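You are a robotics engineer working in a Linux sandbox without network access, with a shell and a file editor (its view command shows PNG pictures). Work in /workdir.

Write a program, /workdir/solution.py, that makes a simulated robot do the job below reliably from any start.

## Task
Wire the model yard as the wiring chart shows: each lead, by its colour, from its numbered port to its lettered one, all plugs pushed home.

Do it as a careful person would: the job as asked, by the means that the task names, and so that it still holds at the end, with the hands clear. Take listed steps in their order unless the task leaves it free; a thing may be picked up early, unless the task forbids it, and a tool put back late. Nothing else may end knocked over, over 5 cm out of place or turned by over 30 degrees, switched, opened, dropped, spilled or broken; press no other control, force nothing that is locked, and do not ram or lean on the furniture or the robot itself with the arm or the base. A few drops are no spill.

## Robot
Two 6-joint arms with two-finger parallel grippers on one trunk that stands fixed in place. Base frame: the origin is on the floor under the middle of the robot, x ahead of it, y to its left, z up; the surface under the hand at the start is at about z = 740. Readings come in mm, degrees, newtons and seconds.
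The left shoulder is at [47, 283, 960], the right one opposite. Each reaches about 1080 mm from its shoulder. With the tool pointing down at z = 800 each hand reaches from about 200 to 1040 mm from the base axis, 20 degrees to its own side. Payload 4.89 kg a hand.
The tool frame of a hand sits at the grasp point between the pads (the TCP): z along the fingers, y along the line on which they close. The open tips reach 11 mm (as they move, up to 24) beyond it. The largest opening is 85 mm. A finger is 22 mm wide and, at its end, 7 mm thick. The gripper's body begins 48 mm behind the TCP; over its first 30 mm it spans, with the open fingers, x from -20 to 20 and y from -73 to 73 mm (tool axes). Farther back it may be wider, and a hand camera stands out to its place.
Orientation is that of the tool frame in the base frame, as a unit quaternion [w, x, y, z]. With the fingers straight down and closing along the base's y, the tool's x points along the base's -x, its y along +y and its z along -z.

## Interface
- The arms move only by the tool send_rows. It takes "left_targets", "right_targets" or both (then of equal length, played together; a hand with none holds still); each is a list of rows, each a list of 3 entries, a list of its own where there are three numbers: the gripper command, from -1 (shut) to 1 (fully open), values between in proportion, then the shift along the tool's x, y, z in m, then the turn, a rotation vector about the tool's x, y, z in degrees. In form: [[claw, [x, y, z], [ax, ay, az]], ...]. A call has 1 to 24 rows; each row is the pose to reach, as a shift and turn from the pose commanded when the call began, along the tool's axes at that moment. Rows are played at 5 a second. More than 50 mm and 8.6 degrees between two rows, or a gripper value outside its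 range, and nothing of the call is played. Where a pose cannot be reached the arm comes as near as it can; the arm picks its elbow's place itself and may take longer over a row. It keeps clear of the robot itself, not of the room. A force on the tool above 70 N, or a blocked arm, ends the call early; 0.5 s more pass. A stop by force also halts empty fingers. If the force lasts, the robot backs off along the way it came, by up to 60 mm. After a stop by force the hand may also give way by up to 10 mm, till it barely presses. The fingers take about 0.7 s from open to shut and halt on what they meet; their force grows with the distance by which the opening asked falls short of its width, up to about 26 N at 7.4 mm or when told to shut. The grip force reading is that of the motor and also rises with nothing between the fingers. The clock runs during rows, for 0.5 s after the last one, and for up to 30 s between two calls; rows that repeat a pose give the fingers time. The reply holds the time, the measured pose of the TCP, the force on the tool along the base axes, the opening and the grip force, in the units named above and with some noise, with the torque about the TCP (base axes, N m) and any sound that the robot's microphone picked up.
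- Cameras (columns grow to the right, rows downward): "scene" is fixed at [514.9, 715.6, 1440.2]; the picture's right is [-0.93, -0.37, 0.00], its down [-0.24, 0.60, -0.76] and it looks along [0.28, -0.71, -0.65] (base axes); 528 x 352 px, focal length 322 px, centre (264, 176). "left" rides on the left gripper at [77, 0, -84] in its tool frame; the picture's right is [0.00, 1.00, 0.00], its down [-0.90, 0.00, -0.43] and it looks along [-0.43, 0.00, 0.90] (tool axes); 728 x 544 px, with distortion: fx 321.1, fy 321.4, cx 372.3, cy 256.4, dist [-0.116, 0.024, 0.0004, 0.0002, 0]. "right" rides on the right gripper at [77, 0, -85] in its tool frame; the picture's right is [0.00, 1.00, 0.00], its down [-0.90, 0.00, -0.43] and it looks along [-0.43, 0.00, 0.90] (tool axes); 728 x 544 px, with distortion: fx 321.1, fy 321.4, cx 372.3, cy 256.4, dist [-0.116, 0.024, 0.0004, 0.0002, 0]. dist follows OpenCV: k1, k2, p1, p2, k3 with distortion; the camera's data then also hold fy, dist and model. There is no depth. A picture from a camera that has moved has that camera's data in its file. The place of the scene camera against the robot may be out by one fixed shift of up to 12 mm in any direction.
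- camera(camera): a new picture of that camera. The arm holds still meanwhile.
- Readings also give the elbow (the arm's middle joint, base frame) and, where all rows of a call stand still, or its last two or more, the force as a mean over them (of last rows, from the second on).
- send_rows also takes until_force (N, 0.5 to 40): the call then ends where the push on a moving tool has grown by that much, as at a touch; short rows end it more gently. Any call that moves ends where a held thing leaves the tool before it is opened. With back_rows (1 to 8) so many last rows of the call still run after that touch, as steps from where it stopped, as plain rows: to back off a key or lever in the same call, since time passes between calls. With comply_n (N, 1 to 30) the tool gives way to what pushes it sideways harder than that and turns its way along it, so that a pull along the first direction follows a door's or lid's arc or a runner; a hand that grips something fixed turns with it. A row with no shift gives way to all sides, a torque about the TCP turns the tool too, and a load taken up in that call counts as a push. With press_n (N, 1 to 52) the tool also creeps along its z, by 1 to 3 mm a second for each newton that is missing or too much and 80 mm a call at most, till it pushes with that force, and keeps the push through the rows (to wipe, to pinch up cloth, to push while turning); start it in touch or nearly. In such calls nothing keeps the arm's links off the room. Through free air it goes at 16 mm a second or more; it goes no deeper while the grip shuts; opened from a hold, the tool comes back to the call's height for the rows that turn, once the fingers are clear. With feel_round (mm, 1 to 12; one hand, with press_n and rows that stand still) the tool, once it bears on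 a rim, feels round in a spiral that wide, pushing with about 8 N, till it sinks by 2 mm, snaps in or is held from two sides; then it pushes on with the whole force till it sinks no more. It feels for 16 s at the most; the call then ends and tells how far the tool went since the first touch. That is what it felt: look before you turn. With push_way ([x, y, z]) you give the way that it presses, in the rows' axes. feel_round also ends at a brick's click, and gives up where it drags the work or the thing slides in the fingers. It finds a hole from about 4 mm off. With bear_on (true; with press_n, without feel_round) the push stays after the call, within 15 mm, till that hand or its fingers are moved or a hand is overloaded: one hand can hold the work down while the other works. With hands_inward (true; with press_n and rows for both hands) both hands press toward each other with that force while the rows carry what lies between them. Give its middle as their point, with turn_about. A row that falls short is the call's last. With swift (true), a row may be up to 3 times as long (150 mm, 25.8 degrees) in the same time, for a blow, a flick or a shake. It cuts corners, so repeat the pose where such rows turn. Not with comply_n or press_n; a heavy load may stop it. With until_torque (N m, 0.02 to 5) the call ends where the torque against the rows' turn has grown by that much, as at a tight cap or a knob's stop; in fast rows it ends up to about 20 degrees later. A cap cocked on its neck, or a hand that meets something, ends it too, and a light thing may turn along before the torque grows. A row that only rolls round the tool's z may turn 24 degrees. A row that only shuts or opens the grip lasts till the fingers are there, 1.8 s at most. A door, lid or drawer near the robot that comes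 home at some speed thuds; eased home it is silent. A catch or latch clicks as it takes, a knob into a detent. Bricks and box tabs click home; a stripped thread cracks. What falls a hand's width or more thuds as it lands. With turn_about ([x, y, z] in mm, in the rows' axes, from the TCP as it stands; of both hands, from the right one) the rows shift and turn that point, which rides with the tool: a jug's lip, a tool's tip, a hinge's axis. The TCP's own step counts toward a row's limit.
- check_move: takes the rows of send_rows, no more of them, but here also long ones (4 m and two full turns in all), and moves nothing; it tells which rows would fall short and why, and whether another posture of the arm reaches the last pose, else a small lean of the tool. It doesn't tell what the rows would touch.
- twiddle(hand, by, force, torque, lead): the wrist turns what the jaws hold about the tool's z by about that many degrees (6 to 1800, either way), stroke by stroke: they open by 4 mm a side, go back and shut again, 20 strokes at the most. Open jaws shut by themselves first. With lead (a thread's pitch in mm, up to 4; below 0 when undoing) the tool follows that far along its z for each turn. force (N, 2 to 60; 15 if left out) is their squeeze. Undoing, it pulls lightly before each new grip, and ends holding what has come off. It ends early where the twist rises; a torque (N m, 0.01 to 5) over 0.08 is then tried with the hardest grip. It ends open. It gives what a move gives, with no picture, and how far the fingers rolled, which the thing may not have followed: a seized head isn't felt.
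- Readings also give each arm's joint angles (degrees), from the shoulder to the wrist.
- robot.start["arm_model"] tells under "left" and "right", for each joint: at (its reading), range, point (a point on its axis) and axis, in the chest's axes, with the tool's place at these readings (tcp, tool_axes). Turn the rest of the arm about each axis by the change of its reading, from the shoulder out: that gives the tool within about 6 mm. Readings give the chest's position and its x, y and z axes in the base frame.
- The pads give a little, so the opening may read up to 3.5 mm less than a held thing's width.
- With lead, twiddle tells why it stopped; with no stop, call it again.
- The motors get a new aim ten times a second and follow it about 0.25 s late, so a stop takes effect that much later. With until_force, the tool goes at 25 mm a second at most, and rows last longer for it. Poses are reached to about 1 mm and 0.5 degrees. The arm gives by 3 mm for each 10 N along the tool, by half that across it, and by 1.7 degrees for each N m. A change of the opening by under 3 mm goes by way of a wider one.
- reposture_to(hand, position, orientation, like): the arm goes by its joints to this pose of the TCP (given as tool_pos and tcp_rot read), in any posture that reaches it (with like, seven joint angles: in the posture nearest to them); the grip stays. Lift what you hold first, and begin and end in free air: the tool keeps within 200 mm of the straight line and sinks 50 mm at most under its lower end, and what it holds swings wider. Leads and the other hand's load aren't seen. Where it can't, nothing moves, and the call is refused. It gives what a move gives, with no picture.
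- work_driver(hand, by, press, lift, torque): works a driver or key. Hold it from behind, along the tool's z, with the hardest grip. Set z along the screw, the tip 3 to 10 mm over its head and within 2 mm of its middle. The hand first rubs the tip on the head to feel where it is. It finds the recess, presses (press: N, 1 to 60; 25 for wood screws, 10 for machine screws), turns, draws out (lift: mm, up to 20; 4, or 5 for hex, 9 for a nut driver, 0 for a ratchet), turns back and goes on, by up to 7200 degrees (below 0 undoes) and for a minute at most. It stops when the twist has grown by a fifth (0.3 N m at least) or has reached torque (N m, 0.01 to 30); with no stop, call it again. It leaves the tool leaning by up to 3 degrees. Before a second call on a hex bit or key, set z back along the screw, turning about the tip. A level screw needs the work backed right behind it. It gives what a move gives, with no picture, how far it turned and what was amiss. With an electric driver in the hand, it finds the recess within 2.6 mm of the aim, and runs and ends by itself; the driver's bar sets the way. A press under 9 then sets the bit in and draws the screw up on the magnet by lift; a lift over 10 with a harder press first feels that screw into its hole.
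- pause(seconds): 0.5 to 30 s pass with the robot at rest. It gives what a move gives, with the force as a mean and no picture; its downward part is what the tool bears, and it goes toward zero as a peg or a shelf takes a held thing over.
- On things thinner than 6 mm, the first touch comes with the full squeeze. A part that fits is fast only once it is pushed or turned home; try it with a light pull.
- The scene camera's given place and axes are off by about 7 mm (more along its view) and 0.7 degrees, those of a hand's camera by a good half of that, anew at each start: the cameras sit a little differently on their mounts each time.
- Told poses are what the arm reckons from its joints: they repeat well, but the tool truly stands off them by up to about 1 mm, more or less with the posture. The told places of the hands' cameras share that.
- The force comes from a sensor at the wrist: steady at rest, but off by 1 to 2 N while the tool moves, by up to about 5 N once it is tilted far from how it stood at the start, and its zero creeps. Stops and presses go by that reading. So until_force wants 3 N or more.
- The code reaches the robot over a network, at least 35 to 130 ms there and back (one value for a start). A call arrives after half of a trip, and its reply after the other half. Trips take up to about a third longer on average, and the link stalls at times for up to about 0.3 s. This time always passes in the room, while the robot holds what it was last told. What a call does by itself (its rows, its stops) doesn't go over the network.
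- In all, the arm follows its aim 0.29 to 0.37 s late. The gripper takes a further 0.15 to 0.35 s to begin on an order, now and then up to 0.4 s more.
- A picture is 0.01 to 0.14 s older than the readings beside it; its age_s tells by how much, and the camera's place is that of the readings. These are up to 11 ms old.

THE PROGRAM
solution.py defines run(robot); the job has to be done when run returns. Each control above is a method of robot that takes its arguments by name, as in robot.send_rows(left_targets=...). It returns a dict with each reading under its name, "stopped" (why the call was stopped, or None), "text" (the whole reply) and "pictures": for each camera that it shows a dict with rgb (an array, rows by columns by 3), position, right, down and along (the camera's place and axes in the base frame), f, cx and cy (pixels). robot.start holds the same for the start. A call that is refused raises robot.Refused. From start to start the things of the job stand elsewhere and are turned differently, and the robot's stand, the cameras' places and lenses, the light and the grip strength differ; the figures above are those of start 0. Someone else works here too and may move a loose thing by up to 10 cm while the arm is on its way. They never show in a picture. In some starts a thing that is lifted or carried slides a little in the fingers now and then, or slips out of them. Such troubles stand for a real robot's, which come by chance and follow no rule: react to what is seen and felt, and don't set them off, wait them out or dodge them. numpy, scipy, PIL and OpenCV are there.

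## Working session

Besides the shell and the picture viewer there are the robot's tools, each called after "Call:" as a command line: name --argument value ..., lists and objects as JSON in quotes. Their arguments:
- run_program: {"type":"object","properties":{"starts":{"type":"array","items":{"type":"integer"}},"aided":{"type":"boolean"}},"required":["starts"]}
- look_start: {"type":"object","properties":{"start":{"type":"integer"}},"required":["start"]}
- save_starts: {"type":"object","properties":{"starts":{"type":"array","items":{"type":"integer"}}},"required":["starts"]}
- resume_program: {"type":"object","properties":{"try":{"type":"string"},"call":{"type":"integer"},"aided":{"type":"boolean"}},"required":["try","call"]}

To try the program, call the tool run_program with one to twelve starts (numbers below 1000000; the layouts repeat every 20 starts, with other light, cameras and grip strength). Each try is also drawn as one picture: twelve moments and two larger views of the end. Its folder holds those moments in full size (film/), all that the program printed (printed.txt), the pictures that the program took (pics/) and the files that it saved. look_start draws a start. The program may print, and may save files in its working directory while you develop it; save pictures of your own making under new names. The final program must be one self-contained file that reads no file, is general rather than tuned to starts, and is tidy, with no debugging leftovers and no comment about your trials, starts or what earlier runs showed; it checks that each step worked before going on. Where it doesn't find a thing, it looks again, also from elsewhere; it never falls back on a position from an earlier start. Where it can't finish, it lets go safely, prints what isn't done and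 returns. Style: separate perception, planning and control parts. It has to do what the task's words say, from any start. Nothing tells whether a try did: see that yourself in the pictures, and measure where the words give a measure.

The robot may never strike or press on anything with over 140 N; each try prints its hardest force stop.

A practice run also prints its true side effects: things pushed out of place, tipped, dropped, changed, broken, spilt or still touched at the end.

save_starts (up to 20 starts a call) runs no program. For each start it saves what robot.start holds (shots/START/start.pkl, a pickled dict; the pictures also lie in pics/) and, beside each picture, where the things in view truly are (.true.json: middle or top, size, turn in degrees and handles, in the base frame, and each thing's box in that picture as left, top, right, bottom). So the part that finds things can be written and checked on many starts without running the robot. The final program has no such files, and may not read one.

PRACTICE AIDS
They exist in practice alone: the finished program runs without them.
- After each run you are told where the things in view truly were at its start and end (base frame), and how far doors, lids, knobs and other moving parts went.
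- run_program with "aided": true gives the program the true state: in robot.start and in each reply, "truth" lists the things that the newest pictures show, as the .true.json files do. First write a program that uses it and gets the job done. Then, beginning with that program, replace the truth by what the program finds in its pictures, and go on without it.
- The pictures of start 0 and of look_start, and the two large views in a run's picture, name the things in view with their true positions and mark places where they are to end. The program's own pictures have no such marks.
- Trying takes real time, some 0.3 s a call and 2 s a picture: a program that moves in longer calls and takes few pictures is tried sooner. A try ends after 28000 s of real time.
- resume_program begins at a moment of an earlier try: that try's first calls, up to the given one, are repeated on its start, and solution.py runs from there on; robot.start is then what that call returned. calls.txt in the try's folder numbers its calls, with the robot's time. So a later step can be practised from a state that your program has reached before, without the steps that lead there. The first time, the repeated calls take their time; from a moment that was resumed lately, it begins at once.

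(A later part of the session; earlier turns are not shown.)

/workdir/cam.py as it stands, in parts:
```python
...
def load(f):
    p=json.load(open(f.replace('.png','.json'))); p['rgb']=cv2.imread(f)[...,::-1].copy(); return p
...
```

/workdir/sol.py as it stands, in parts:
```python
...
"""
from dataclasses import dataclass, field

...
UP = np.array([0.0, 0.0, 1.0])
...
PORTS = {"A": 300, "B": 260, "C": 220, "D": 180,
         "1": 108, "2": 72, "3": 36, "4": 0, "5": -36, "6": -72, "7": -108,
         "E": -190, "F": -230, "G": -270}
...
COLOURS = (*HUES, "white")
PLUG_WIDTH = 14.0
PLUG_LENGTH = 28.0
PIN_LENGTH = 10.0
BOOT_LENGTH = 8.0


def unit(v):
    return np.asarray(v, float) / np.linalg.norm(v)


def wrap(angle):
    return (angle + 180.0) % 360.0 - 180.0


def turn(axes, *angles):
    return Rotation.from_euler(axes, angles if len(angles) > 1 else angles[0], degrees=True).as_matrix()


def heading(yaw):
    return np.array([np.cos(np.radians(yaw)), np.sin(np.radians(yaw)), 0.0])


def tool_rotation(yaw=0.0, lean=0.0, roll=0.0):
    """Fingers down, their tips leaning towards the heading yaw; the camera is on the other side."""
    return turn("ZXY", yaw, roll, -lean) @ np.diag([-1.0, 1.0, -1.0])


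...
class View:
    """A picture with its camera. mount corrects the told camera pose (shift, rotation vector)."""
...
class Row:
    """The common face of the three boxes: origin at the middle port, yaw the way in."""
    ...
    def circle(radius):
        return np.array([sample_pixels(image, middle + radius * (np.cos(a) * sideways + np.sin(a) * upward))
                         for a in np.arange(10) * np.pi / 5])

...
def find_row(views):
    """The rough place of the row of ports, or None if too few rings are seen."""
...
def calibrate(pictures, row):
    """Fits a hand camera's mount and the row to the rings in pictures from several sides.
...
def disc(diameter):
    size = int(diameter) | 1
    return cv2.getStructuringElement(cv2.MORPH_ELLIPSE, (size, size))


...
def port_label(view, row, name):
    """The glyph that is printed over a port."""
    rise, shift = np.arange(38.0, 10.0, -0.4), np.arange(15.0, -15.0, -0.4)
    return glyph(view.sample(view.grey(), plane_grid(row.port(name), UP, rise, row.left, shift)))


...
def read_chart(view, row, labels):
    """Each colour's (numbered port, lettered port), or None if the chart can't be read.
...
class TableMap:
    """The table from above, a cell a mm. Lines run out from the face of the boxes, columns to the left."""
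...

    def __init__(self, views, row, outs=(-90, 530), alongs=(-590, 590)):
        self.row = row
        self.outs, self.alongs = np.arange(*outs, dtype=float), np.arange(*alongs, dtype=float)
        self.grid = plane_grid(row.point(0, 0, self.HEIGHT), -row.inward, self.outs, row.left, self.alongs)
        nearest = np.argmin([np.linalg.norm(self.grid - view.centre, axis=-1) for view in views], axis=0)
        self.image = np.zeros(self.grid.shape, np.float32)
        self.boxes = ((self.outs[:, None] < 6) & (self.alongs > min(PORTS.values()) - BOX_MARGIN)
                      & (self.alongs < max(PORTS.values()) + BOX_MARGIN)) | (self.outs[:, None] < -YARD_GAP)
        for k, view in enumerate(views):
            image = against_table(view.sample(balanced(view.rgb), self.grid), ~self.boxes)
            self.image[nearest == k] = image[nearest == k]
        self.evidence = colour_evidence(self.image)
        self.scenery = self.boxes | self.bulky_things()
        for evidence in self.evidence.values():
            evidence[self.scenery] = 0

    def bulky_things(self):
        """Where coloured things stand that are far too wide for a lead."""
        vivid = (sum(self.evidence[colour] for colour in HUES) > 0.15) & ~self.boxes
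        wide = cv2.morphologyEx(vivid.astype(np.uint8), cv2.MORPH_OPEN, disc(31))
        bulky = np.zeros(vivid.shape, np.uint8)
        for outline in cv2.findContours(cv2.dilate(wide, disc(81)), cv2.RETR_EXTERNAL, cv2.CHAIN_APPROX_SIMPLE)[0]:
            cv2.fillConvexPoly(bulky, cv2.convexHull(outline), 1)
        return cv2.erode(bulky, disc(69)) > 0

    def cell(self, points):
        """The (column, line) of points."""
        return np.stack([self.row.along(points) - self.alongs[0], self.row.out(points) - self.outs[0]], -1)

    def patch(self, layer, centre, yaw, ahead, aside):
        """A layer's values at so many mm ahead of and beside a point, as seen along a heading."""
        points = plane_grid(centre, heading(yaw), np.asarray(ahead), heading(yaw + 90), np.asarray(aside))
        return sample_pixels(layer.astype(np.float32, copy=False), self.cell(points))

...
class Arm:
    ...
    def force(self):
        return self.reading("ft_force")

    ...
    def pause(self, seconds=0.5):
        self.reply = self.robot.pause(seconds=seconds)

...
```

View /workdir/v/a.png

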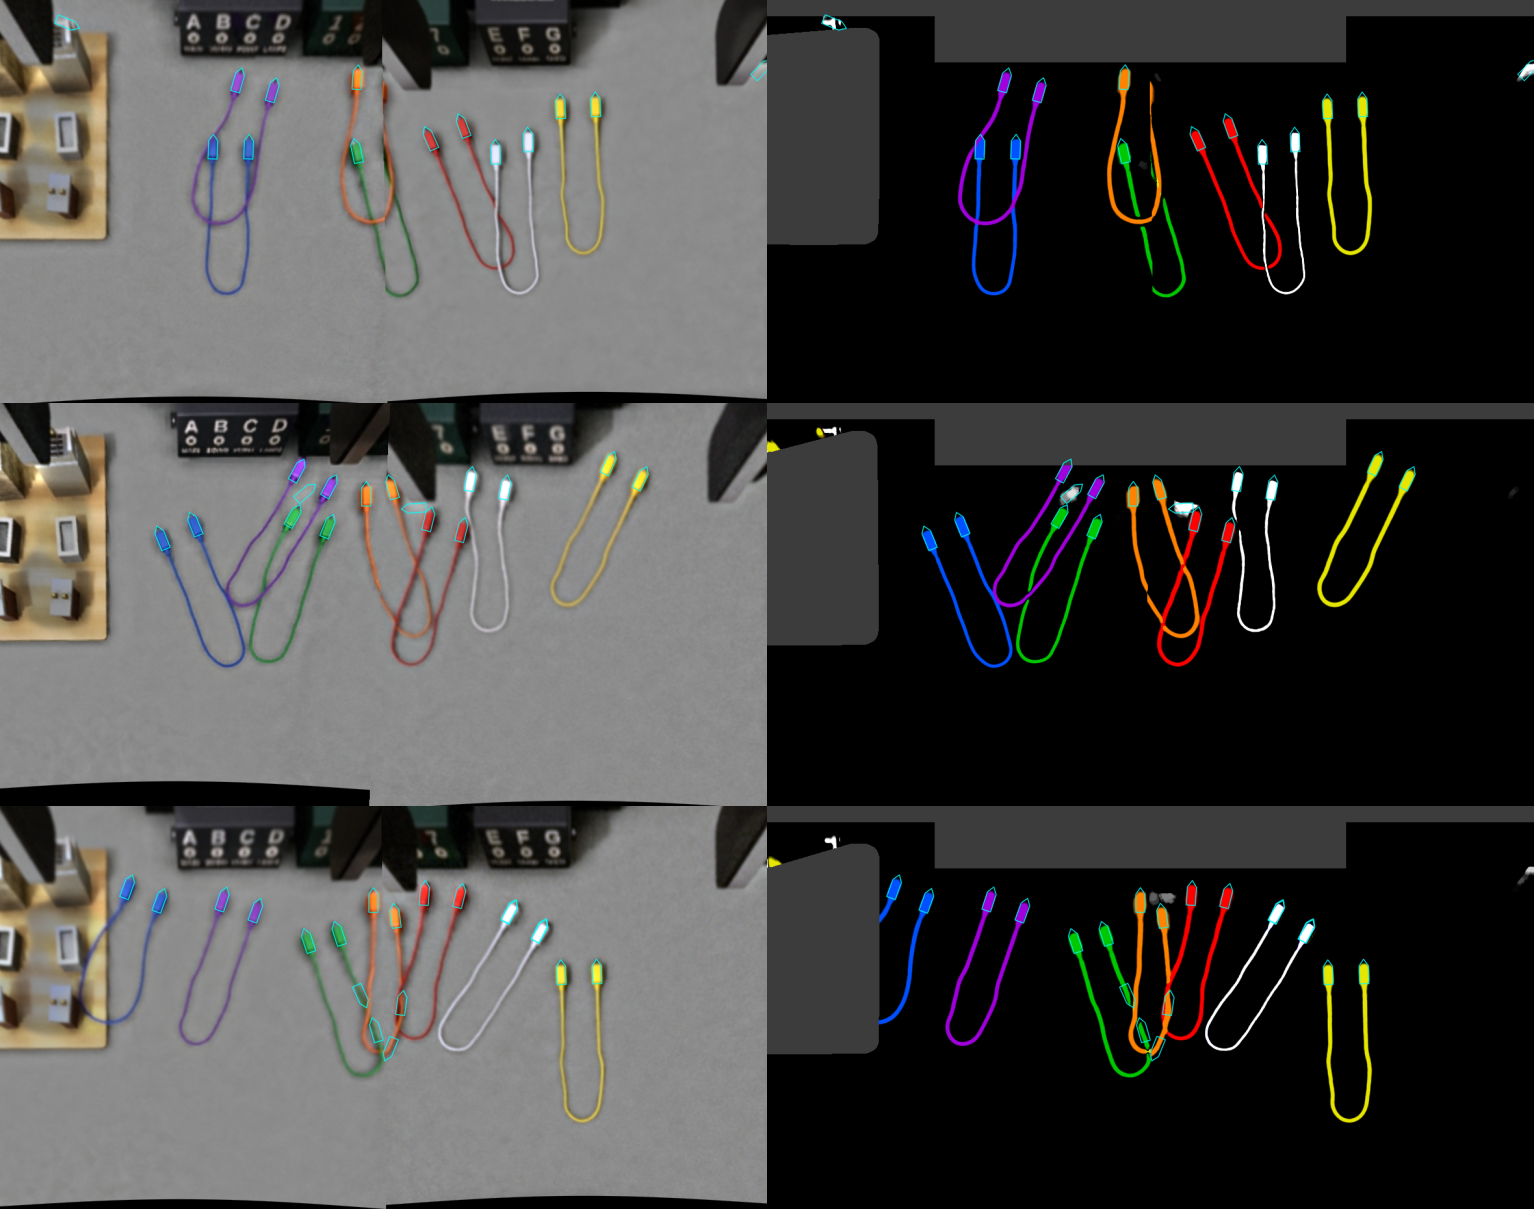

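```bash
cd /workdir && python - <<'EOF'
import pickle,numpy as np
s=pickle.load(open('shots/0/start.pkl','rb'))
print([k for k in s]); 
import pprint; pprint.pprint(s['arm_model']['right'],width=200)
for k in range(20):
    s=pickle.load(open(f'shots/{k}/start.pkl','rb')); print(k,s['left_tool_pos'],s['left_tcp_rot'],s['right_tool_pos'],s['right_tcp_rot'],s['chest position'])
EOF
```

```text
['stopped', 'text', 't', 'left_tool_pos', 'left_tcp_rot', 'left_ft_force', 'left_moment', 'left_width', 'left_grasp_force', 'left_joint angles', 'left_elbow', 'right_tool_pos', 'right_tcp_rot', 'right_ft_force', 'right_moment', 'right_width', 'right_grasp_force', 'right_joint angles', 'right_elbow', 'chest position', 'chest axes', 'pictures', 'arm_model']
{'at': [12.86, 6.29, 0.0, 103.44, 109.72, 90.01, 12.9],
 'axis': [[0.0, 0.0, 1.0], [-0.2226, 0.9749, 0.0], [0.0, 0.0, 0.0], [-0.2226, 0.9749, 0.0], [0.2226, -0.9749, 0.0], [-0.9749, -0.2226, 0.0003], [-0.0003, -0.0003, -1.0]],
 'point': [[60.0, -420.0, 0.0], [29.3, -285.5, 0.0], [29.3, -285.5, 0.0], [103.9, -402.8, 422.4], [463.6, -320.7, 290.1], [435.3, -196.9, 290.1], [532.8, -174.6, 190.0]],
 'range': [[-170.0, 170.0], [-95.0, 112.0], [0.0, 0.0], [2.0, 164.0], [-66.0, 273.0], [-170.0, 170.0], [-175.0, 175.0]],
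 'slides': [False, False, False, False, False, False, False],
 'tcp': [532.7, -174.7, 48.0],
 'tool_axes': [[-1.0, 0.0006, 0.0003], [0.0006, 1.0, -0.0003], [-0.0003, -0.0003, -1.0]]}
0 [505.5, 242.4, 1105.1] [0.0, 0.0, 1.0, 0.0] [532.7, -174.8, 1007.9] [0.0, 0.0, 1.0, 0.0] [0.2, -0.1, 959.9]
1 [521.2, 206.9, 1088.8] [0.0, 0.0, 1.0, 0.0] [507.7, -236.6, 1086.3] [0.0, -0.001, 1.0, 0.0] [0.2, 0.2, 959.9]
2 [546.4, 127.2, 1038.3] [0.001, -0.001, 1.0, 0.0] [614.6, -393.4, 1033.5] [-0.001, 0.0, 1.0, 0.001] [-0.3, -0.0, 960.1]
3 [542.6, 137.9, 1061.7] [0.0, 0.0, 1.0, 0.0] [535.8, -284.6, 1077.2] [0.0, 0.0, 1.0, 0.0] [-0.1, -0.1, 960.1]
4 [536.4, 162.0, 1091.4] [0.0, 0.0, 1.0, 0.0] [592.7, -250.9, 1067.4] [0.0, 0.0, 1.0, 0.0] [0.1, -0.0, 959.8]
5 [584.7, 258.5, 1011.3] [0.0, -0.001, 1.0, 0.0] [530.1, -182.5, 1024.8] [0.0, 0.0, 1.0, 0.0] [-0.2, 0.3, 959.8]
6 [555.7, 72.1, 1069.3] [0.0, 0.0, 1.0, 0.0] [517.2, -381.8, 1095.8] [0.001, 0.0, 1.0, -0.002] [-0.0, 0.0, 960.0]
7 [556.4, 241.8, 1109.0] [0.0, 0.0, 1.0, 0.0] [545.2, -242.6, 1084.4] [0.0, 0.0, 1.0, 0.0] [-0.1, -0.0, 960.1]
8 [556.6, 209.9, 1020.0] [0.0, 0.0, 1.0, 0.0] [530.5, -181.5, 1038.5] [0.0, -0.001, 1.0, 0.0] [0.0, 0.0, 960.1]
9 [604.8, 211.3, 1050.8] [-0.001, 0.0, 1.0, 0.0] [513.4, -320.2, 1066.4] [0.0, 0.0, 1.0, 0.0] [0.1, 0.0, 960.1]
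10 [550.7, 101.4, 1059.5] [0.001, -0.003, 1.0, 0.0] [629.6, -373.0, 1096.2] [0.0, 0.0, 1.0, -0.002] [-0.0, -0.1, 959.9]
11 [594.6, 233.9, 1049.1] [0.001, 0.0, 1.0, 0.0] [550.3, -352.3, 1011.5] [-0.001, 0.0, 1.0, 0.0] [0.1, 0.1, 960.0]
12 [631.4, 242.9, 1011.6] [0.001, 0.0, 1.0, -0.001] [636.0, -190.3, 1058.1] [0.0, 0.0, 1.0, 0.0] [-0.1, -0.0, 959.9]
13 [527.0, 190.3, 1111.5] [0.0, 0.0, 1.0, 0.0] [504.3, -245.1, 1108.0] [0.0, 0.0, 1.0, 0.0] [-0.1, 0.1, 959.9]
14 [598.2, 222.7, 1041.8] [0.0, 0.0, 1.0, 0.0] [640.8, -195.8, 1048.4] [0.0, 0.0, 1.0, 0.0] [-0.1, 0.1, 960.0]
15 [713.0, 376.6, 1013.4] [0.0, -0.001, 1.0, 0.0] [653.9, -316.9, 1053.7] [0.0, -0.001, 1.0, 0.0] [0.1, -0.1, 960.1]
16 [687.2, 259.1, 1046.5] [0.0, 0.0, 1.0, 0.0] [556.6, -325.8, 1075.4] [0.0, -0.001, 1.0, 0.0] [-0.0, 0.0, 959.8]
17 [568.3, 182.8, 1049.6] [0.0, 0.0, 1.0, 0.0] [507.9, -238.5, 1099.5] [0.0, 0.0, 1.0, 0.0] [-0.2, -0.0, 959.9]
18 [625.7, 299.9, 1012.6] [-0.001, 0.0, 1.0, -0.001] [679.1, -249.2, 1044.4] [0.0, 0.0, 1.0, 0.0] [-0.2, -0.0, 960.0]
19 [597.9, 261.1, 1099.1] [0.0, 0.0, 1.0, 0.0] [539.0, -154.5, 1089.6] [0.0, 0.0, 1.0, 0.001] [0.0, -0.0, 959.9]
```

```bash
cd /workdir && python - <<'EOF'
s=open('src/a_common.py').read()
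s=s.replace('from dataclasses import dataclass, field','from dataclasses import dataclass, replace')
s=s.replace('BOOT_LENGTH = 8.0\n','BOOT_LENGTH = 8.0\nCORD_LENGTH = 420.0\n')
a=s.index('def tool_rotation')
s=s[:a]+'''@dataclass(frozen=True)
class Pose:
    """A hand's pose: fingers down, their tips leaning towards the heading yaw, the camera behind them."""
    position: np.ndarray
    yaw: float = 0.0
    lean: float = 0.0
    roll: float = 0.0

    @property
    def rotation(self):
        return turn("ZXY", self.yaw, self.roll, -self.lean) @ np.diag([-1.0, 1.0, -1.0])

    @property
    def angles(self):
        return np.array([self.yaw, self.lean, self.roll])

    def shifted(self, step):
        return replace(self, position=self.position + step)

    def at_height(self, z):
        return self.shifted((z - self.position[2]) * UP)

    def towards(self, other, share):
        return Pose(self.position + share * (other.position - self.position),
                    *(self.angles + share * (other.angles - self.angles)))


'''
open('src/a_common.py','w').write(s)

s=open('src/e_leads.py').read()
s=s.replace("def __init__(self, views, row, outs=(-90, 530), alongs=(-590, 590)):","def __init__(self, views, row, filled=(), outs=(-90, 520), alongs=(-590, 590)):")
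s=s.replace("        self.scenery = self.boxes | self.bulky_things()\n","""        self.scenery = self.boxes | self.bulky_things()
        for port in filled:
            self.scenery |= (self.outs[:, None] < 42) & (np.abs(self.alongs - PORTS[port]) < 26)
""")
s=s.replace("    def bulky_things(self):",'''    @classmethod
    def round_point(cls, view, row, filled, point, reach=100):
        out, along = row.out(point), row.along(point)
        return cls([view], row, filled, (out - reach, out + reach), (along - reach, along + reach))

    def bulky_things(self):''')
s=s.replace("    def cell(self, points):",'''    def clutter(self, colour):
        """Where anything is but the lead of this colour."""
        return np.max([self.scenery] + [self.evidence[other] for other in COLOURS if other != colour], axis=0)

    def cord(self, colour):
        """Points on the middle of a cord, each with the cord's heading there."""
        evidence = self.evidence[colour]
        pieces, _ = ndimage.label(evidence > 0.5, np.ones((3, 3)))
        mask = (pieces > 0) & (np.bincount(pieces.ravel())[pieces] > 150)
        depth = cv2.GaussianBlur(cv2.distanceTransform(mask.astype(np.uint8), cv2.DIST_L2, 5), (0, 0), 1.0)
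        cells = np.argwhere(mask)
        found, taken = [], np.zeros(mask.shape, np.uint8)
        for i, j in np.argwhere(mask & (depth > 0.85 * cv2.dilate(depth, disc(5))) & (depth < 5.5)):
            if not taken[i, j]:
                cv2.circle(taken, (int(j), int(i)), 4, 1, -1)
                near = cells[np.abs(cells - (i, j)).max(1) <= 14]
                near = self.grid[tuple(near[np.hypot(*(near - (i, j)).T) <= 14].T)]
                spreads, axes = np.linalg.eigh(np.cov(near[:, :2].T))
                offset = near.mean(0) - self.grid[i, j]
                if spreads[1] > 6 * spreads[0] and np.linalg.norm(offset) < 3.5:
                    across = np.r_[axes[:, 0], 0]
                    found.append((self.grid[i, j] + (offset @ across) * across - self.HEIGHT * UP,
                                  np.degrees(np.arctan2(axes[1, 1], axes[0, 1]))))
        return found

    def cell(self, points):''')
open('src/e_leads.py','w').write(s)
EOF
cat > src/h_plan.py <<'EOF'
# ======================================================================================
# Planning
# ======================================================================================

FINGER_REACH = 23.7    # how far the nearly shut fingertips reach beyond the tool's centre point
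PLUG_LEAN = 10.0
LOOP_REACH = 228.0     # how far from the boxes a wired lead may lie
LANE_END = 472.0       # how far from the boxes the bend of a lead is laid down


class Workspace:
    """What an arm can reach."""
    STRETCH, SIDE_OFFSET, WRIST_OFFSET, HAND_LENGTH, WRIST_RANGE = 817.0, 127.0, 100.0, 242.0, 166.0

    def __init__(self, start, side):
        self.sign = 1 if side == "left" else -1
        self.shoulder = np.array(start["chest position"]) + np.array(start["arm_model"][side]["point"][0])

    def wrist(self, pose):
        return pose.position - self.HAND_LENGTH * pose.rotation[:, 2] - self.shoulder

    def slack(self, *poses):
        """How much of the arm's length is left over at the farthest of the poses."""
        wrists = np.array([self.wrist(pose) for pose in poses])
        ahead = np.sqrt(np.maximum(wrists[:, 0] ** 2 + wrists[:, 1] ** 2 - self.SIDE_OFFSET ** 2, 0))
        return self.STRETCH - np.hypot(ahead - self.WRIST_OFFSET, wrists[:, 2]).max()

    def reaches(self, *poses):
        return self.slack(*poses) > 22

    def wrist_turn(self, pose):
        x, y, _ = self.wrist(pose)
        offset = np.arcsin(min(self.SIDE_OFFSET / np.hypot(x, y), 1))
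        return wrap(pose.yaw - np.degrees(np.arctan2(y, x) + self.sign * offset))

    def unwound(self, pose):
        """The same pose, or nearly, with its yaw counted within the range of the wrist."""
        wrist_turn = self.wrist_turn(pose)
        middle = wrap(pose.yaw - wrist_turn)
        return replace(pose, yaw=middle + np.clip(wrist_turn, -self.WRIST_RANGE, self.WRIST_RANGE))


def plug_grip(centre, yaw):
    """The hand that holds a plug by its body, the fingertips a little short of the plug's underside."""
    return Pose(centre - 5.8 * heading(yaw) + 21.5 * UP, yaw, PLUG_LEAN)


def seat_grip(row, port):
    """The hand that holds a plug which is home in a port."""
    return plug_grip(row.port(port) - PLUG_LENGTH / 2 * row.inward, row.yaw)


def cord_grip(point, yaw):
    """The hand whose fingertips stand on the table on both sides of a cord."""
    return Pose(point + FINGER_REACH * UP, yaw)


def close_look(point, yaw):
    """The hand whose camera looks nearly straight down on a point."""
    return Pose(point + 30 * heading(yaw) + 125 * UP, yaw)


def covered(table, layer, centre, yaw, ahead, aside):
    return table.patch(layer, centre, yaw, np.arange(*ahead), np.arange(*aside)).sum()


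def plug_is_clear(table, plug):
    """Whether the fingers would take hold of this plug alone."""
    place = plug.centre, plug.yaw
    own = table.evidence[plug.colour]
    return (covered(table, table.scenery, *place, (-22, 18), (-55, 56)) < 20
            and covered(table, table.clutter(plug.colour), *place, (-20, 17), (-21, 22)) < 20
            and covered(table, own, *place, (-14, 10), (14, 22)) < 25
            and covered(table, own, *place, (-14, 10), (-21, -13)) < 25)


def clear_cord(table, colour):
    """The places where the fingers would take hold of this cord alone."""
    clutter, own = table.clutter(colour), table.evidence[colour]
    return [place for place in table.cord(colour)
            if covered(table, table.scenery, *place, (-16, 17), (-30, 31)) < 20
            and covered(table, clutter, *place, (-14, 15), (-15, 16)) < 8
            and covered(table, own, *place, (-12, 13), (9, 17)) < 12
            and covered(table, own, *place, (-12, 13), (-16, -8)) < 12]


@dataclass
class PlugIn:
    """Take a plug from the table and push it into a port."""
    side: str
    plug: Plug
    port: str


@dataclass
class LayOut:
    """Lift a lead by its cord and lay it down in a lane with its plugs towards the boxes."""
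    side: str
    colour: str
    grip: Pose
    hang: float
    end: Pose


class Planner:
    """Chooses the next step from a map of the table.

    A wired lead loops over the table in front of its ports, so no loose plug may be left there.
    """

    def __init__(self, table, wiring, filled, workspaces, setbacks):
        self.table, self.row, self.wiring = table, table.row, wiring
        self.workspaces, self.setbacks = workspaces, setbacks
        self.open_ports = {colour: [port for port in ports if port not in filled]
                           for colour, ports in wiring.items() if not set(ports) <= set(filled)}
        self.plugs = {colour: table.plugs(colour)[:len(ports)] for colour, ports in self.open_ports.items()}

    def next_step(self):
        started = [colour for colour, ports in self.open_ports.items() if len(ports) == 1]
        for colour in started:
            step = self.plug_in(colour)
            if step:
                return step
        waiting = [colour for colour in self.open_ports if colour not in started]
        ready = {colour: self.plug_in(colour) for colour in waiting}
        in_the_way = {colour: self.under_loop(colour) + ([] if ready[colour] else [colour]) for colour in waiting}
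        for colour in sorted(waiting, key=lambda c: len(in_the_way[c])):
            if not in_the_way[colour]:
                return ready[colour]
            moves = [move for move in map(self.lay_out, in_the_way[colour]) if move]
            if moves:
                return min(moves, key=lambda move: move[0])[1]
        return None

    def under_loop(self, colour):
        """The other leads with a plug where this one will lie once it is wired."""
        alongs = [PORTS[port] for port in self.wiring[colour]]
        return [other for other, plugs in self.plugs.items() if other != colour and len(self.open_ports[other]) == 2
                and any(self.row.out(plug.centre) < LOOP_REACH
                        and min(alongs) - 40 < self.row.along(plug.centre) < max(alongs) + 40 for plug in plugs)]

    def side_for(self, plug, port):
        """The arm that best reaches both a plug and a port, if any does."""
        poses = plug_grip(plug.centre, plug.yaw), close_look(plug.centre, plug.yaw), seat_grip(self.row, port)
        side = max(self.workspaces, key=lambda s: self.workspaces[s].slack(*poses))
        return side if self.workspaces[side].reaches(*poses) else None

    def plug_in(self, colour):
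        """The next plug of a lead, provided that all its loose plugs can be taken where they lie."""
        plugs = sorted(self.plugs[colour], key=lambda plug: self.row.along(plug.centre))
        ports = sorted(self.open_ports[colour], key=PORTS.get)
        if len(plugs) < len(ports) or self.setbacks.get(colour, 0) >= 2:
            return None
        steps = [PlugIn(self.side_for(plug, port), plug, port) for plug, port in zip(plugs, ports)]
        if not all(step.side and plug_is_clear(self.table, step.plug) for step in steps):
            return None
        if len(steps) == 1:
            return steps[0]
        spans = [np.linalg.norm(self.row.port(first.port) - second.plug.centre)
                 for first, second in (steps, steps[::-1])]
        if max(spans) > CORD_LENGTH:
            return None
        return steps[int(np.mean([self.row.along(plug.centre) for plug in plugs])
                         > np.mean([PORTS[port] for port in ports]))]

    def lay_out(self, colour):
        """The best way to lay a lead out afresh, with its cost."""
        plugs, places = self.plugs[colour], clear_cord(self.table, colour)
        if not places:
            return None
        middle = (CORD_LENGTH + PLUG_LENGTH) / 2 - 10

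        def off_middle(place):
            return abs(min([np.linalg.norm(place[0] - plug.centre) for plug in plugs], default=0) - middle)

        point, yaw = min(places, key=off_middle)
        error = off_middle((point, yaw))
        lead_middle = np.mean([plug.centre for plug in plugs] or [p for p, _ in places], axis=0)
        pointing = np.degrees(np.arctan2(*(lead_middle - point)[1::-1]))
        moves = []
        for side, workspace in self.workspaces.items():
            for along, cost in self.lanes(colour):
                for grip in (cord_grip(point, yaw), cord_grip(point, yaw + 180)):
                    end = cord_grip(self.row.point(LANE_END, along), grip.yaw + self.row.yaw - pointing)
                    move = LayOut(side, colour, grip, min(middle + 30 + error, 380), end)
                    highest = [grip.shifted((move.hang + 40) * UP),
                               end.shifted(move.hang * (UP + self.row.inward) + 40 * UP)]
                    if workspace.reaches(grip, close_look(point, grip.yaw), *highest):
                        turns = abs(workspace.wrist_turn(grip)) + abs(workspace.wrist_turn(end))
                        slack = min(workspace.slack(grip, *highest), 200)
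                        moves.append((cost + error / 20 + turns / 500 - slack / 500, move))
        return min(moves, key=lambda move: move[0], default=None)

    def lanes(self, colour):
        """Places along the row where a lead could be laid out, each with its cost."""
        clutter = self.table.clutter(colour)
        target = np.mean([PORTS[port] for port in self.wiring[colour]])
        for along in np.arange(-400, 381, 20):
            place = self.row.point(0, along), self.row.yaw
            at_plugs = covered(self.table, clutter, *place, (-300, -205), (-58, 59))
            at_cord = covered(self.table, clutter, *place, (-LANE_END - 15, -300), (-45, 46))
            yield along, (4 * min(at_plugs / 150, 1) + at_plugs / 2000 + 1.5 * min(at_cord / 150, 1)
                          + at_cord / 2000 + (abs(along - target) / 150) ** 2)


EOF
cat > src/m_control.py <<'EOF'
# ======================================================================================
# Control
# ======================================================================================

class Setback(Exception):
    """A step didn't go as planned."""


class Arm:
    """One arm with its gripper and camera."""
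    ROWS_PER_CALL, ROWS_PER_SECOND, TURN_PER_ROW = 24, 5, 8.0
    FULL_OPENING = 85.0

    def __init__(self, robot, side):
        self.robot, self.side = robot, side
        self.sign = 1 if side == "left" else -1
        self.workspace = Workspace(robot.start, side)
        self.reply = robot.start
        self.opening = self.FULL_OPENING
        self.mount = np.zeros(6)
        self.row = None
        self.sounds = []
        self.aim = Pose(self.position)
        self.aim = self.measured()

    def reading(self, name):
        return np.asarray(self.reply[f"{self.side}_{name}"], float)

    @property
    def position(self):
        return self.reading("tool_pos")

    @property
    def width(self):
        return float(self.reading("width"))

    def measured(self):
        rotation = Rotation.from_quat(np.roll(self.reading("tcp_rot"), -1)).as_matrix() @ np.diag([-1.0, 1.0, -1.0])
        yaw, roll, tilt = Rotation.from_matrix(rotation).as_euler("ZXY", degrees=True)
        return Pose(self.position, self.aim.yaw + wrap(yaw - self.aim.yaw), -tilt, roll)

    def look(self):
        return View(self.robot.camera(camera=self.side)["pictures"][self.side], self.mount)

    def take(self, reply):
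        self.reply = reply
        self.sounds += [line.split(":", 1)[1].strip() for line in reply["text"].splitlines()
                        if line.startswith("heard:")]

    def play(self, poses, **options):
        """Plays poses as rows. Returns why they were stopped, or None."""
        claw = float(np.clip(2 * self.opening / self.FULL_OPENING - 1, -1, 1))
        for first in range(0, len(poses), self.ROWS_PER_CALL):
            chunk, start = poses[first:first + self.ROWS_PER_CALL], self.aim
            axes = start.rotation.T
            rows = [[claw, (axes @ (pose.position - start.position) / 1000).tolist(),
                     Rotation.from_matrix(axes @ pose.rotation).as_rotvec(degrees=True).tolist()] for pose in chunk]
            self.take(self.robot.send_rows(**{f"{self.side}_targets": rows}, **options))
            self.aim = chunk[-1]
            if self.reply["stopped"]:
                passed = [a.towards(b, s) for a, b in zip([start] + chunk, chunk) for s in np.linspace(0, 1, 21)]
                self.aim = min(passed, key=lambda pose: np.linalg.norm(pose.position - self.position))
                return self.reply["stopped"]
        return None

    def path(self, stations, speed):
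        """Rows that lead through the stations, starting and ending gently."""
        stations = [self.aim, *stations]
        ends = np.cumsum([0] + [max(np.linalg.norm(b.position - a.position) * self.ROWS_PER_SECOND / speed,
                                    np.abs(b.angles - a.angles).sum() / self.TURN_PER_ROW, 1e-3)
                                for a, b in zip(stations, stations[1:])])
        steps = np.ones(int(ends[-1]) + (2 if ends[-1] > 1 else 1))
        steps[[0, -1]] = 0.5
        poses = []
        for place in np.interp(np.cumsum(steps) / steps.sum() * ends[-1], ends, np.arange(len(stations))):
            k = min(int(place), len(stations) - 2)
            poses.append(stations[k].towards(stations[k + 1], place - k))
        return poses

    def move(self, *stations, speed=230.0, rest=0):
        """Goes through the stations; rest adds so many rows at a standstill."""
        stop = self.play(self.path(stations, speed) + [stations[-1]] * rest)
        if stop or np.linalg.norm(self.position - self.aim.position) > 12:
            self.settle()
            raise Setback(f"the {self.side} arm didn't get through: {stop or 'it fell short'}")

    def settle(self):
        """Lets the arm come to rest in free air and reckons from where it stands."""
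        self.take(self.robot.pause(seconds=0.5))
        self.aim = self.measured()

    def place(self, *stations, speed=230.0):
        """Like move, but ends right on the last station, which must be in free air."""
        self.move(*stations, speed=speed, rest=2)
        goal, reached = stations[-1], self.measured()
        if np.linalg.norm(reached.position - goal.position) > 0.7 or np.abs(reached.angles - goal.angles).max() > 0.6:
            self.settle()
            self.move(goal, speed=60, rest=1)

    def feel(self, goal, force, speed=20.0):
        """Goes towards a goal until the push has grown by the force. Returns whether it did."""
        return self.play(self.path([goal], speed), until_force=force) is not None

    def grip(self, opening):
        self.opening = opening
        self.play([self.aim] * 3)


EOF
cat > src/n_skills.py <<'EOF'
class Hand(Arm):
    """What an arm does with plugs and cords."""
    PLUG_OPENING, CORD_OPENING = 26.0, 18.0

    def over(self, pose, height):
        return pose.at_height(self.row.table + height)

    def go_home(self, along=270.0):
        """Rises, opens and goes to where the camera overlooks this side of the table."""
        stations = [self.over(self.aim, 130)] if self.aim.position[2] < self.row.table + 130 else []
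        if stations:
            self.move(*stations)
        self.opening = self.FULL_OPENING
        self.move(Pose(self.row.point(275, self.sign * along, 430), self.row.yaw), rest=1)

    def look_closely(self, point, yaw, filled):
        self.move(self.workspace.unwound(close_look(point, yaw)), rest=2)
        return TableMap.round_point(self.look(), self.row, filled, point)

    def pick_plug(self, expected, filled):
        self.opening = self.PLUG_OPENING
        table = self.look_closely(expected.centre, expected.yaw, filled)
        plug = min(table.plugs(expected.colour), key=lambda p: np.linalg.norm(p.centre - expected.centre), default=None)
        if plug is None or np.linalg.norm(plug.centre - expected.centre) > 20:
            raise Setback(f"the {expected.colour} plug is not where it was")
        if not plug_is_clear(table, plug):
            raise Setback(f"the {plug.colour} plug is hemmed in")
        grip = self.workspace.unwound(plug_grip(plug.centre, plug.yaw))
        self.place(grip.shifted(50 * UP), grip.shifted(18 * UP))
        if self.feel(grip, 8, speed=25):
            raise Setback(f"the fingers met something beside the {plug.colour} plug")
        self.grip(0)
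        if abs(self.width - PLUG_WIDTH) > 1.2:
            raise Setback(f"the fingers closed to {self.width} mm on the {plug.colour} plug")

    def push_home(self, port):
        seat = seat_grip(self.row, port)
        ready = seat.shifted(-16 * self.row.inward)
        self.move(self.over(self.aim, 100), speed=120)
        self.look()
        self.place(self.over(ready.shifted(-15 * self.row.inward), 100), ready.shifted(15 * UP), ready, speed=160)
        self.look()
        for rise in (0, 3.5, -3.5, 7, -7):
            if rise:
                self.move(ready, speed=40)
                self.place(ready.shifted(rise * UP), speed=40)
            self.sounds.clear()
            self.feel(seat.shifted(6 * self.row.inward + rise * UP), 20, speed=15)
            if "snap" in self.sounds:
                return
        self.move(ready, speed=40)
        raise Setback(f"the plug doesn't go into port {port}")

    def let_go(self):
        self.grip(self.PLUG_OPENING - 2)
        self.move(self.aim.shifted(60 * UP - 10 * self.row.inward), speed=120)
        self.settle()

    def pick_cord(self, colour, expected, filled):
        self.opening = self.CORD_OPENING
        point = expected.position - FINGER_REACH * UP
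        table = self.look_closely(point, expected.yaw, filled)
        place = min(clear_cord(table, colour), key=lambda p: np.linalg.norm(p[0] - point), default=None)
        if place is None or np.linalg.norm(place[0] - point) > 25:
            raise Setback(f"the {colour} cord can't be taken where it was")
        grip = self.workspace.unwound(cord_grip(place[0], expected.yaw + wrap(2 * (place[1] - expected.yaw)) / 2))
        self.place(grip.shifted(40 * UP), grip.shifted(8 * UP))
        self.feel(grip.shifted(-4 * UP), 4, speed=10)
        self.move(self.aim.at_height(self.position[2] + 0.7))
        self.grip(0)

    def lay_down(self, end, hang):
        end = self.workspace.unwound(end)
        inward = self.row.inward
        self.move(self.aim.shifted((hang + 30) * UP), speed=150)
        self.look()
        self.move(end.shifted((hang + 15) * inward + (hang + 30) * UP), speed=180, rest=2)
        self.robot.camera(camera="scene")
        arc = [end.shifted(hang * (1 - np.sin(a)) * inward + 15 * inward + (hang * np.cos(a) * 0.95 + 3) * UP)
               for a in np.radians(np.arange(0, 91, 15))]
        self.move(*arc, end.shifted(2 * UP), speed=130, rest=1)
        self.grip(self.CORD_OPENING)


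EOF
cat > src/p_job.py <<'EOF'
# ======================================================================================
# The job
# ======================================================================================

# Views of the ports that calibrate the left hand's camera; the right hand takes their mirror images.
# Each is (place along the row, distance, yaw, lean, roll). The last one faces the labels.
CALIBRATION_VIEWS = ((130, 300, 0, 15, 0), (130, 250, -40, 28, 0), (160, 230, 0, 30, 20),
                     (150, 250, 35, 28, 0), (100, 230, 0, 30, -20), (60, 250, 0, 42, 0))
CAMERA_PLACE, CAMERA_SIGHT = np.array([77.0, 0.0, -84.0]), unit([-0.35, 0.0, 0.94])


class Job:
    def __init__(self, robot):
        self.robot = robot
        self.hands = {side: Hand(robot, side) for side in ("left", "right")}
        self.labels = {}
        self.wiring = None
        self.filled = {}
        self.setbacks = {}
        self.row = None

    def survey(self):
        for hand in self.hands.values():
            hand.move(Pose(np.array([500.0, hand.sign * 230, 1000]), 0, 15), rest=1)
        self.row = find_row([hand.look() for hand in self.hands.values()])
        for hand in self.hands.values():
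            hand.row = self.row
        self.hands["right"].go_home(400)
        for hand in self.hands.values():
            self.calibrate_camera(hand)
            if self.wiring is None and len(self.labels) == len(PORTS):
                hand.move(Pose(self.row.point(130, hand.sign * 30, 280), self.row.yaw, 80), rest=1)
                self.wiring = read_chart(hand.look(), hand.row, self.labels)
            hand.go_home(400)
        rows = [hand.row for hand in self.hands.values()]
        self.row = Row(np.mean([row.origin for row in rows], axis=0), np.mean([row.yaw for row in rows]))

    def calibrate_camera(self, hand):
        pictures = []
        for along, distance, yaw, lean, roll in CALIBRATION_VIEWS:
            pose = Pose(self.row.point(0, hand.sign * along, 30), self.row.yaw + hand.sign * yaw, lean, hand.sign * roll)
            hand.move(pose.shifted(-pose.rotation @ (CAMERA_PLACE + distance * CAMERA_SIGHT)), rest=2)
            pictures.append(hand.look().picture)
        hand.mount, hand.row, misfit = calibrate(pictures, self.row)
        for name, along in PORTS.items():
            if hand.sign * along >= 0:
                self.labels[name] = port_label(View(pictures[-1], hand.mount), hand.row, name)

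    def overview(self):
        for hand in self.hands.values():
            hand.go_home()
        return TableMap([hand.look() for hand in self.hands.values()], self.row, self.filled)

    def make_room(self, side, *points):
        other = self.hands["right" if side == "left" else "left"]
        farthest = max(other.sign * self.row.along(point) for point in points)
        if farthest > -50:
            other.go_home(min(farthest + 340, 480 if other.side == "right" else 620))

    def carry_out(self, step):
        hand = self.hands[step.side]
        if isinstance(step, PlugIn):
            self.make_room(step.side, step.plug.centre, self.row.port(step.port))
            hand.pick_plug(step.plug, self.filled)
            hand.push_home(step.port)
            self.filled[step.port] = step.plug.colour
            self.setbacks[step.plug.colour] = 0
            hand.let_go()
        else:
            self.make_room(step.side, step.grip.position, step.end.position)
            hand.pick_cord(step.colour, step.grip, self.filled)
            hand.lay_down(step.end, step.hang)
            self.setbacks[step.colour] = 0

    def wire(self):
        workspaces = {side: hand.workspace for side, hand in self.hands.items()}
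        for _ in range(30):
            table = self.overview()
            step = Planner(table, self.wiring, self.filled, workspaces, self.setbacks).next_step()
            if step is None:
                return
            try:
                self.carry_out(step)
            except Setback as setback:
                print(setback)
                colour = step.plug.colour if isinstance(step, PlugIn) else step.colour
                self.setbacks[colour] = self.setbacks.get(colour, 0) + 1
                self.hands[step.side].grip(26)


def run(robot):
    job = Job(robot)
    job.survey()
    job.wire()
EOF
cat > dev.py <<'EOF'


# ---- development hooks ----
import pickle as _pickle
_LOG=open('log.txt','w')
def log(*a): print(*a,file=_LOG,flush=True)
_N=[0]
_BGR={'red':(0,0,255),'orange':(0,130,255),'yellow':(0,230,230),'green':(0,200,0),'blue':(255,80,0),'purple':(220,0,160),'white':(255,255,255)}
def _draw(m,plugs=(),marks=()):
    a=np.clip(m.image*140,0,255).astype('u1')[...,::-1].copy()
    for p in plugs:
        h,l=heading(p.yaw),heading(p.yaw+90)
        q=m.cell(np.array([p.centre+h*u+l*v for u,v in[(-16,-9),(14,-9),(26,0),(14,9),(-16,9)]]))
        cv2.polylines(a,[np.round(q*16).astype('i4')],True,(255,255,0) if plug_is_clear(m,p) else (0,0,0),1,cv2.LINE_AA,4)
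    for pt,yaw in marks:
        q=m.cell(np.array([pt+heading(yaw+90)*15,pt-heading(yaw+90)*15]))
        cv2.polylines(a,[np.round(q*16).astype('i4')],False,(255,0,255),3,cv2.LINE_AA,4)
    return a[:,::-1].copy()
_ns=Planner.next_step
def _next(self):
    s=_ns(self);_N[0]+=1;r=self.row
    def oa(p): return f'({r.out(p):.0f},{r.along(p):.0f})'
    if s is None: d='None';marks=[]
    elif isinstance(s,PlugIn): d=f'PlugIn {s.side} {s.plug.colour} {oa(s.plug.centre)} yaw {s.plug.yaw:.0f} -> {s.port}';marks=[(s.plug.centre,s.plug.yaw),(r.port(s.port),0)]
    else: d=f'{type(s).__name__} {s.side} {s.colour} {oa(s.grip.position)} yaw {s.grip.yaw:.0f} hang {s.hang:.0f} -> {oa(s.end.position)} yaw {s.end.yaw:.0f}';marks=[(s.grip.position,s.grip.yaw),(s.end.position,s.end.yaw)]
    log('STEP',_N[0],d)
    im=_draw(self.table,[p for v in self.plugs.values() for p in v],marks)
    cv2.putText(im,f'{_N[0]} {d}',(10,595),0,1.0,(255,255,255),2);cv2.imwrite(f'map{_N[0]:02d}.jpg',im)
    return s
Planner.next_step=_next
_take=Arm.take
def _t(self,reply):
    _take(self,reply);h=self.side;self.robot_calls=getattr(self,'robot_calls',0)
    _C[0]+=1
    heard=[l for l in reply['text'].splitlines() if l.startswith('heard')]
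    if reply['stopped'] or heard or self.opening==0: log('  ',_C[0],h,reply['t'],reply[h+'_tool_pos'],'F',reply[h+'_ft_force'],'w',reply[h+'_width'],reply['stopped'],heard)
Arm.take=_t
_C=[0]
_look=Arm.look
def _l(self):
    _C[0]+=1;return _look(self)
Arm.look=_l
_sv=Job.survey
def _s(self):
    _sv(self)
    _pickle.dump({s:(h.mount,h.row.origin,h.row.yaw) for s,h in self.hands.items()},open('cal.pkl','wb'))
    log(self.wiring,[(h.mount.round(1),h.row.origin.round(1),round(h.row.yaw,2)) for h in self.hands.values()])
Job.survey=_s
_si=Setback.__init__
def _i(self,*a): _si(self,*a);log('SETBACK',*a)
Setback.__init__=_i
_run=run
def run(robot):
    import traceback
    try: _run(robot)
    except Exception: log(traceback.format_exc());print(traceback.format_exc()[-600:])
EOF
cat > build.sh <<'EOF'
cat src/[a-z]_*.py > sol.py; cat sol.py dev.py > solution.py
EOF
sh build.sh; cat > t.py <<'EOF'
from sol import *
from cam import load
import time,sys,pickle
st=pickle.load(open('shots/0/start.pkl','rb'))
W={s:Workspace(st,s) for s in('left','right')}
wiring={'red': ('1', 'B'), 'orange': ('7', 'G'), 'yellow': ('3', 'D'), 'green': ('4', 'C'), 'blue': ('2', 'A'), 'purple': ('6', 'E'), 'white': ('5', 'F')}
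for s in map(int,sys.argv[1:]):
    t=open(f'runs/005_start{s}/printed.txt').read().split('[')[1].split(']')[0]
    o=np.array(eval('['+t+']'))
    row=Row(np.array([round((o[0]-40)/50)*50+40,round(o[1]/50)*50,773.]),0)
    t0=time.time()
    m=TableMap([View(load(f'runs/005_start{s}/pics/{n}.png')) for n in('008_left','009_right')],row);t1=time.time()
    p=Planner(m,wiring,{},W,{});print(s,row.origin,p.next_step(),round(time.time()-t1,1))
EOF
python t.py 21 22 24 25 30 36 37 39
```

```text
21 [740.   0. 773.] LayOut(side='right', colour='blue', grip=Pose(position=array([385.61335306, 256.48829082, 763.7       ]), yaw=np.float64(50.162379070676025), lean=0.0, roll=0.0), hang=np.float64(244.571697396558), end=Pose(position=array([268. , 140. , 763.7]), yaw=np.float64(56.018370646228234), lean=0.0, roll=0.0)) 0.9
22 [ 890. -100.  773.] LayOut(side='right', colour='white', grip=Pose(position=array([ 632.70053224, -269.79004799,  763.7       ]), yaw=np.float64(286.6836610180154), lean=0.0, roll=0.0), hang=np.float64(244.10598248902485), end=Pose(position=array([ 418. , -260. ,  763.7]), yaw=np.float64(284.2859470726672), lean=0.0, roll=0.0)) 1.3
24 [840. -50. 773.] LayOut(side='left', colour='red', grip=Pose(position=array([ 556.29621445, -163.78453901,  763.7       ]), yaw=np.float64(306.03145982108254), lean=0.0, roll=0.0), hang=np.float64(244.91210628667085), end=Pose(position=array([368. , -90. , 763.7]), yaw=np.float64(305.01673470857196), lean=0.0, roll=0.0)) 0.9
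25 [840.   0. 773.] LayOut(side='left', colour='purple', grip=Pose(position=array([578.10298496, 307.79594326, 763.7       ]), yaw=np.float64(26.779523601824536), lean=0.0, roll=0.0), hang=np.float64(244.44124554507158), end=Pose(position=array([368. , 160. , 763.7]), yaw=np.float64(50.30018481416525), lean=0.0, roll=0.0)) 1.3
30 [ 740. -100.  773.] LayOut(side='right', colour='orange', grip=Pose(position=array([ 478.28537157, -110.3170345 ,  763.7       ]), yaw=np.float64(41.99125789056683), lean=0.0, roll=0.0), hang=np.float64(244.33799342407323), end=Pose(position=array([ 268. , -120. ,  763.7]), yaw=np.float64(41.88298178628467), lean=0.0, roll=0.0)) 1.0
36 [740. -50. 773.] LayOut(side='left', colour='green', grip=Pose(position=array([487.6237771 ,  98.19703954, 763.7       ]), yaw=np.float64(287.53035429050396), lean=0.0, roll=0.0), hang=np.float64(244.8258417910304), end=Pose(position=array([268. ,  50. , 763.7]), yaw=np.float64(304.21157701394276), lean=0.0, roll=0.0)) 1.1
37 [790.   0. 773.] LayOut(side='left', colour='blue', grip=Pose(position=array([549.42531879, 215.52302283, 763.7       ]), yaw=np.float64(344.39709725190534), lean=0.0, roll=0.0), hang=np.float64(245.09367528898466), end=Pose(position=array([318. , 160. , 763.7]), yaw=np.float64(314.23849852593946), lean=0.0, roll=0.0)) 1.1
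39 [740.  50. 773.] LayOut(side='right', colour='white', grip=Pose(position=array([ 502.95545571, -108.09688572,  763.7       ]), yaw=np.float64(335.30886533119326), lean=0.0, roll=0.0), hang=np.float64(271.36752663021457), end=Pose(position=array([ 268. , -170. ,  763.7]), yaw=np.float64(344.50126608099004), lean=0.0, roll=0.0)) 1.1
```

```bash
cd /workdir && python - <<'EOF'
s=open('src/h_plan.py').read()
s=s.replace('''        middle = (CORD_LENGTH + PLUG_LENGTH) / 2 - 10

        def off_middle(place):
            return abs(min([np.linalg.norm(place[0] - plug.centre) for plug in plugs], default=0) - middle)

        point, yaw = min(places, key=off_middle)
        error = off_middle((point, yaw))
''','''        middle = (CORD_LENGTH + PLUG_LENGTH) / 2

        def off_middle(place):
            short = middle - min([np.linalg.norm(place[0] - plug.centre) for plug in plugs], default=0)
            return short if len(plugs) == 2 else abs(short)

        point, yaw = min(places, key=off_middle)
        error = max(off_middle((point, yaw)), 0)
''').replace("min(middle + 30 + error, 380)","min(middle + 25 + error, 380)")
s=s.replace('''                        slack = min(workspace.slack(grip, *highest), 200)
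                        moves.append((cost + error / 20 + turns / 500 - slack / 500, move))''','''                        across = -workspace.sign * (along + self.row.along(point))
                        moves.append((cost + error / 20 + turns / 500 + max(across, 0) / 400, move))''')
open('src/h_plan.py','w').write(s)
EOF
sh build.sh; python t.py 21 25 39
```

```text
21 [740.   0. 773.] LayOut(side='left', colour='blue', grip=Pose(position=array([380.45424704, 235.30913303, 763.7       ]), yaw=np.float64(282.0008775180516), lean=0.0, roll=0.0), hang=np.float64(251.72700114073191), end=Pose(position=array([268. , 140. , 763.7]), yaw=np.float64(282.21203941524817), lean=0.0, roll=0.0)) 1.0
25 [840.   0. 773.] LayOut(side='left', colour='purple', grip=Pose(position=array([566.56888064, 293.83612463, 763.7       ]), yaw=np.float64(253.93008869490444), lean=0.0, roll=0.0), hang=np.float64(251.65777685174163), end=Pose(position=array([368. , 160. , 763.7]), yaw=np.float64(272.91064488391476), lean=0.0, roll=0.0)) 1.5
39 [740.  50. 773.] LayOut(side='right', colour='white', grip=Pose(position=array([ 502.95545571, -108.09688572,  763.7       ]), yaw=np.float64(335.30886533119326), lean=0.0, roll=0.0), hang=np.float64(286.36752663021457), end=Pose(position=array([ 268. , -170. ,  763.7]), yaw=np.float64(344.50126608099004), lean=0.0, roll=0.0)) 1.0
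```

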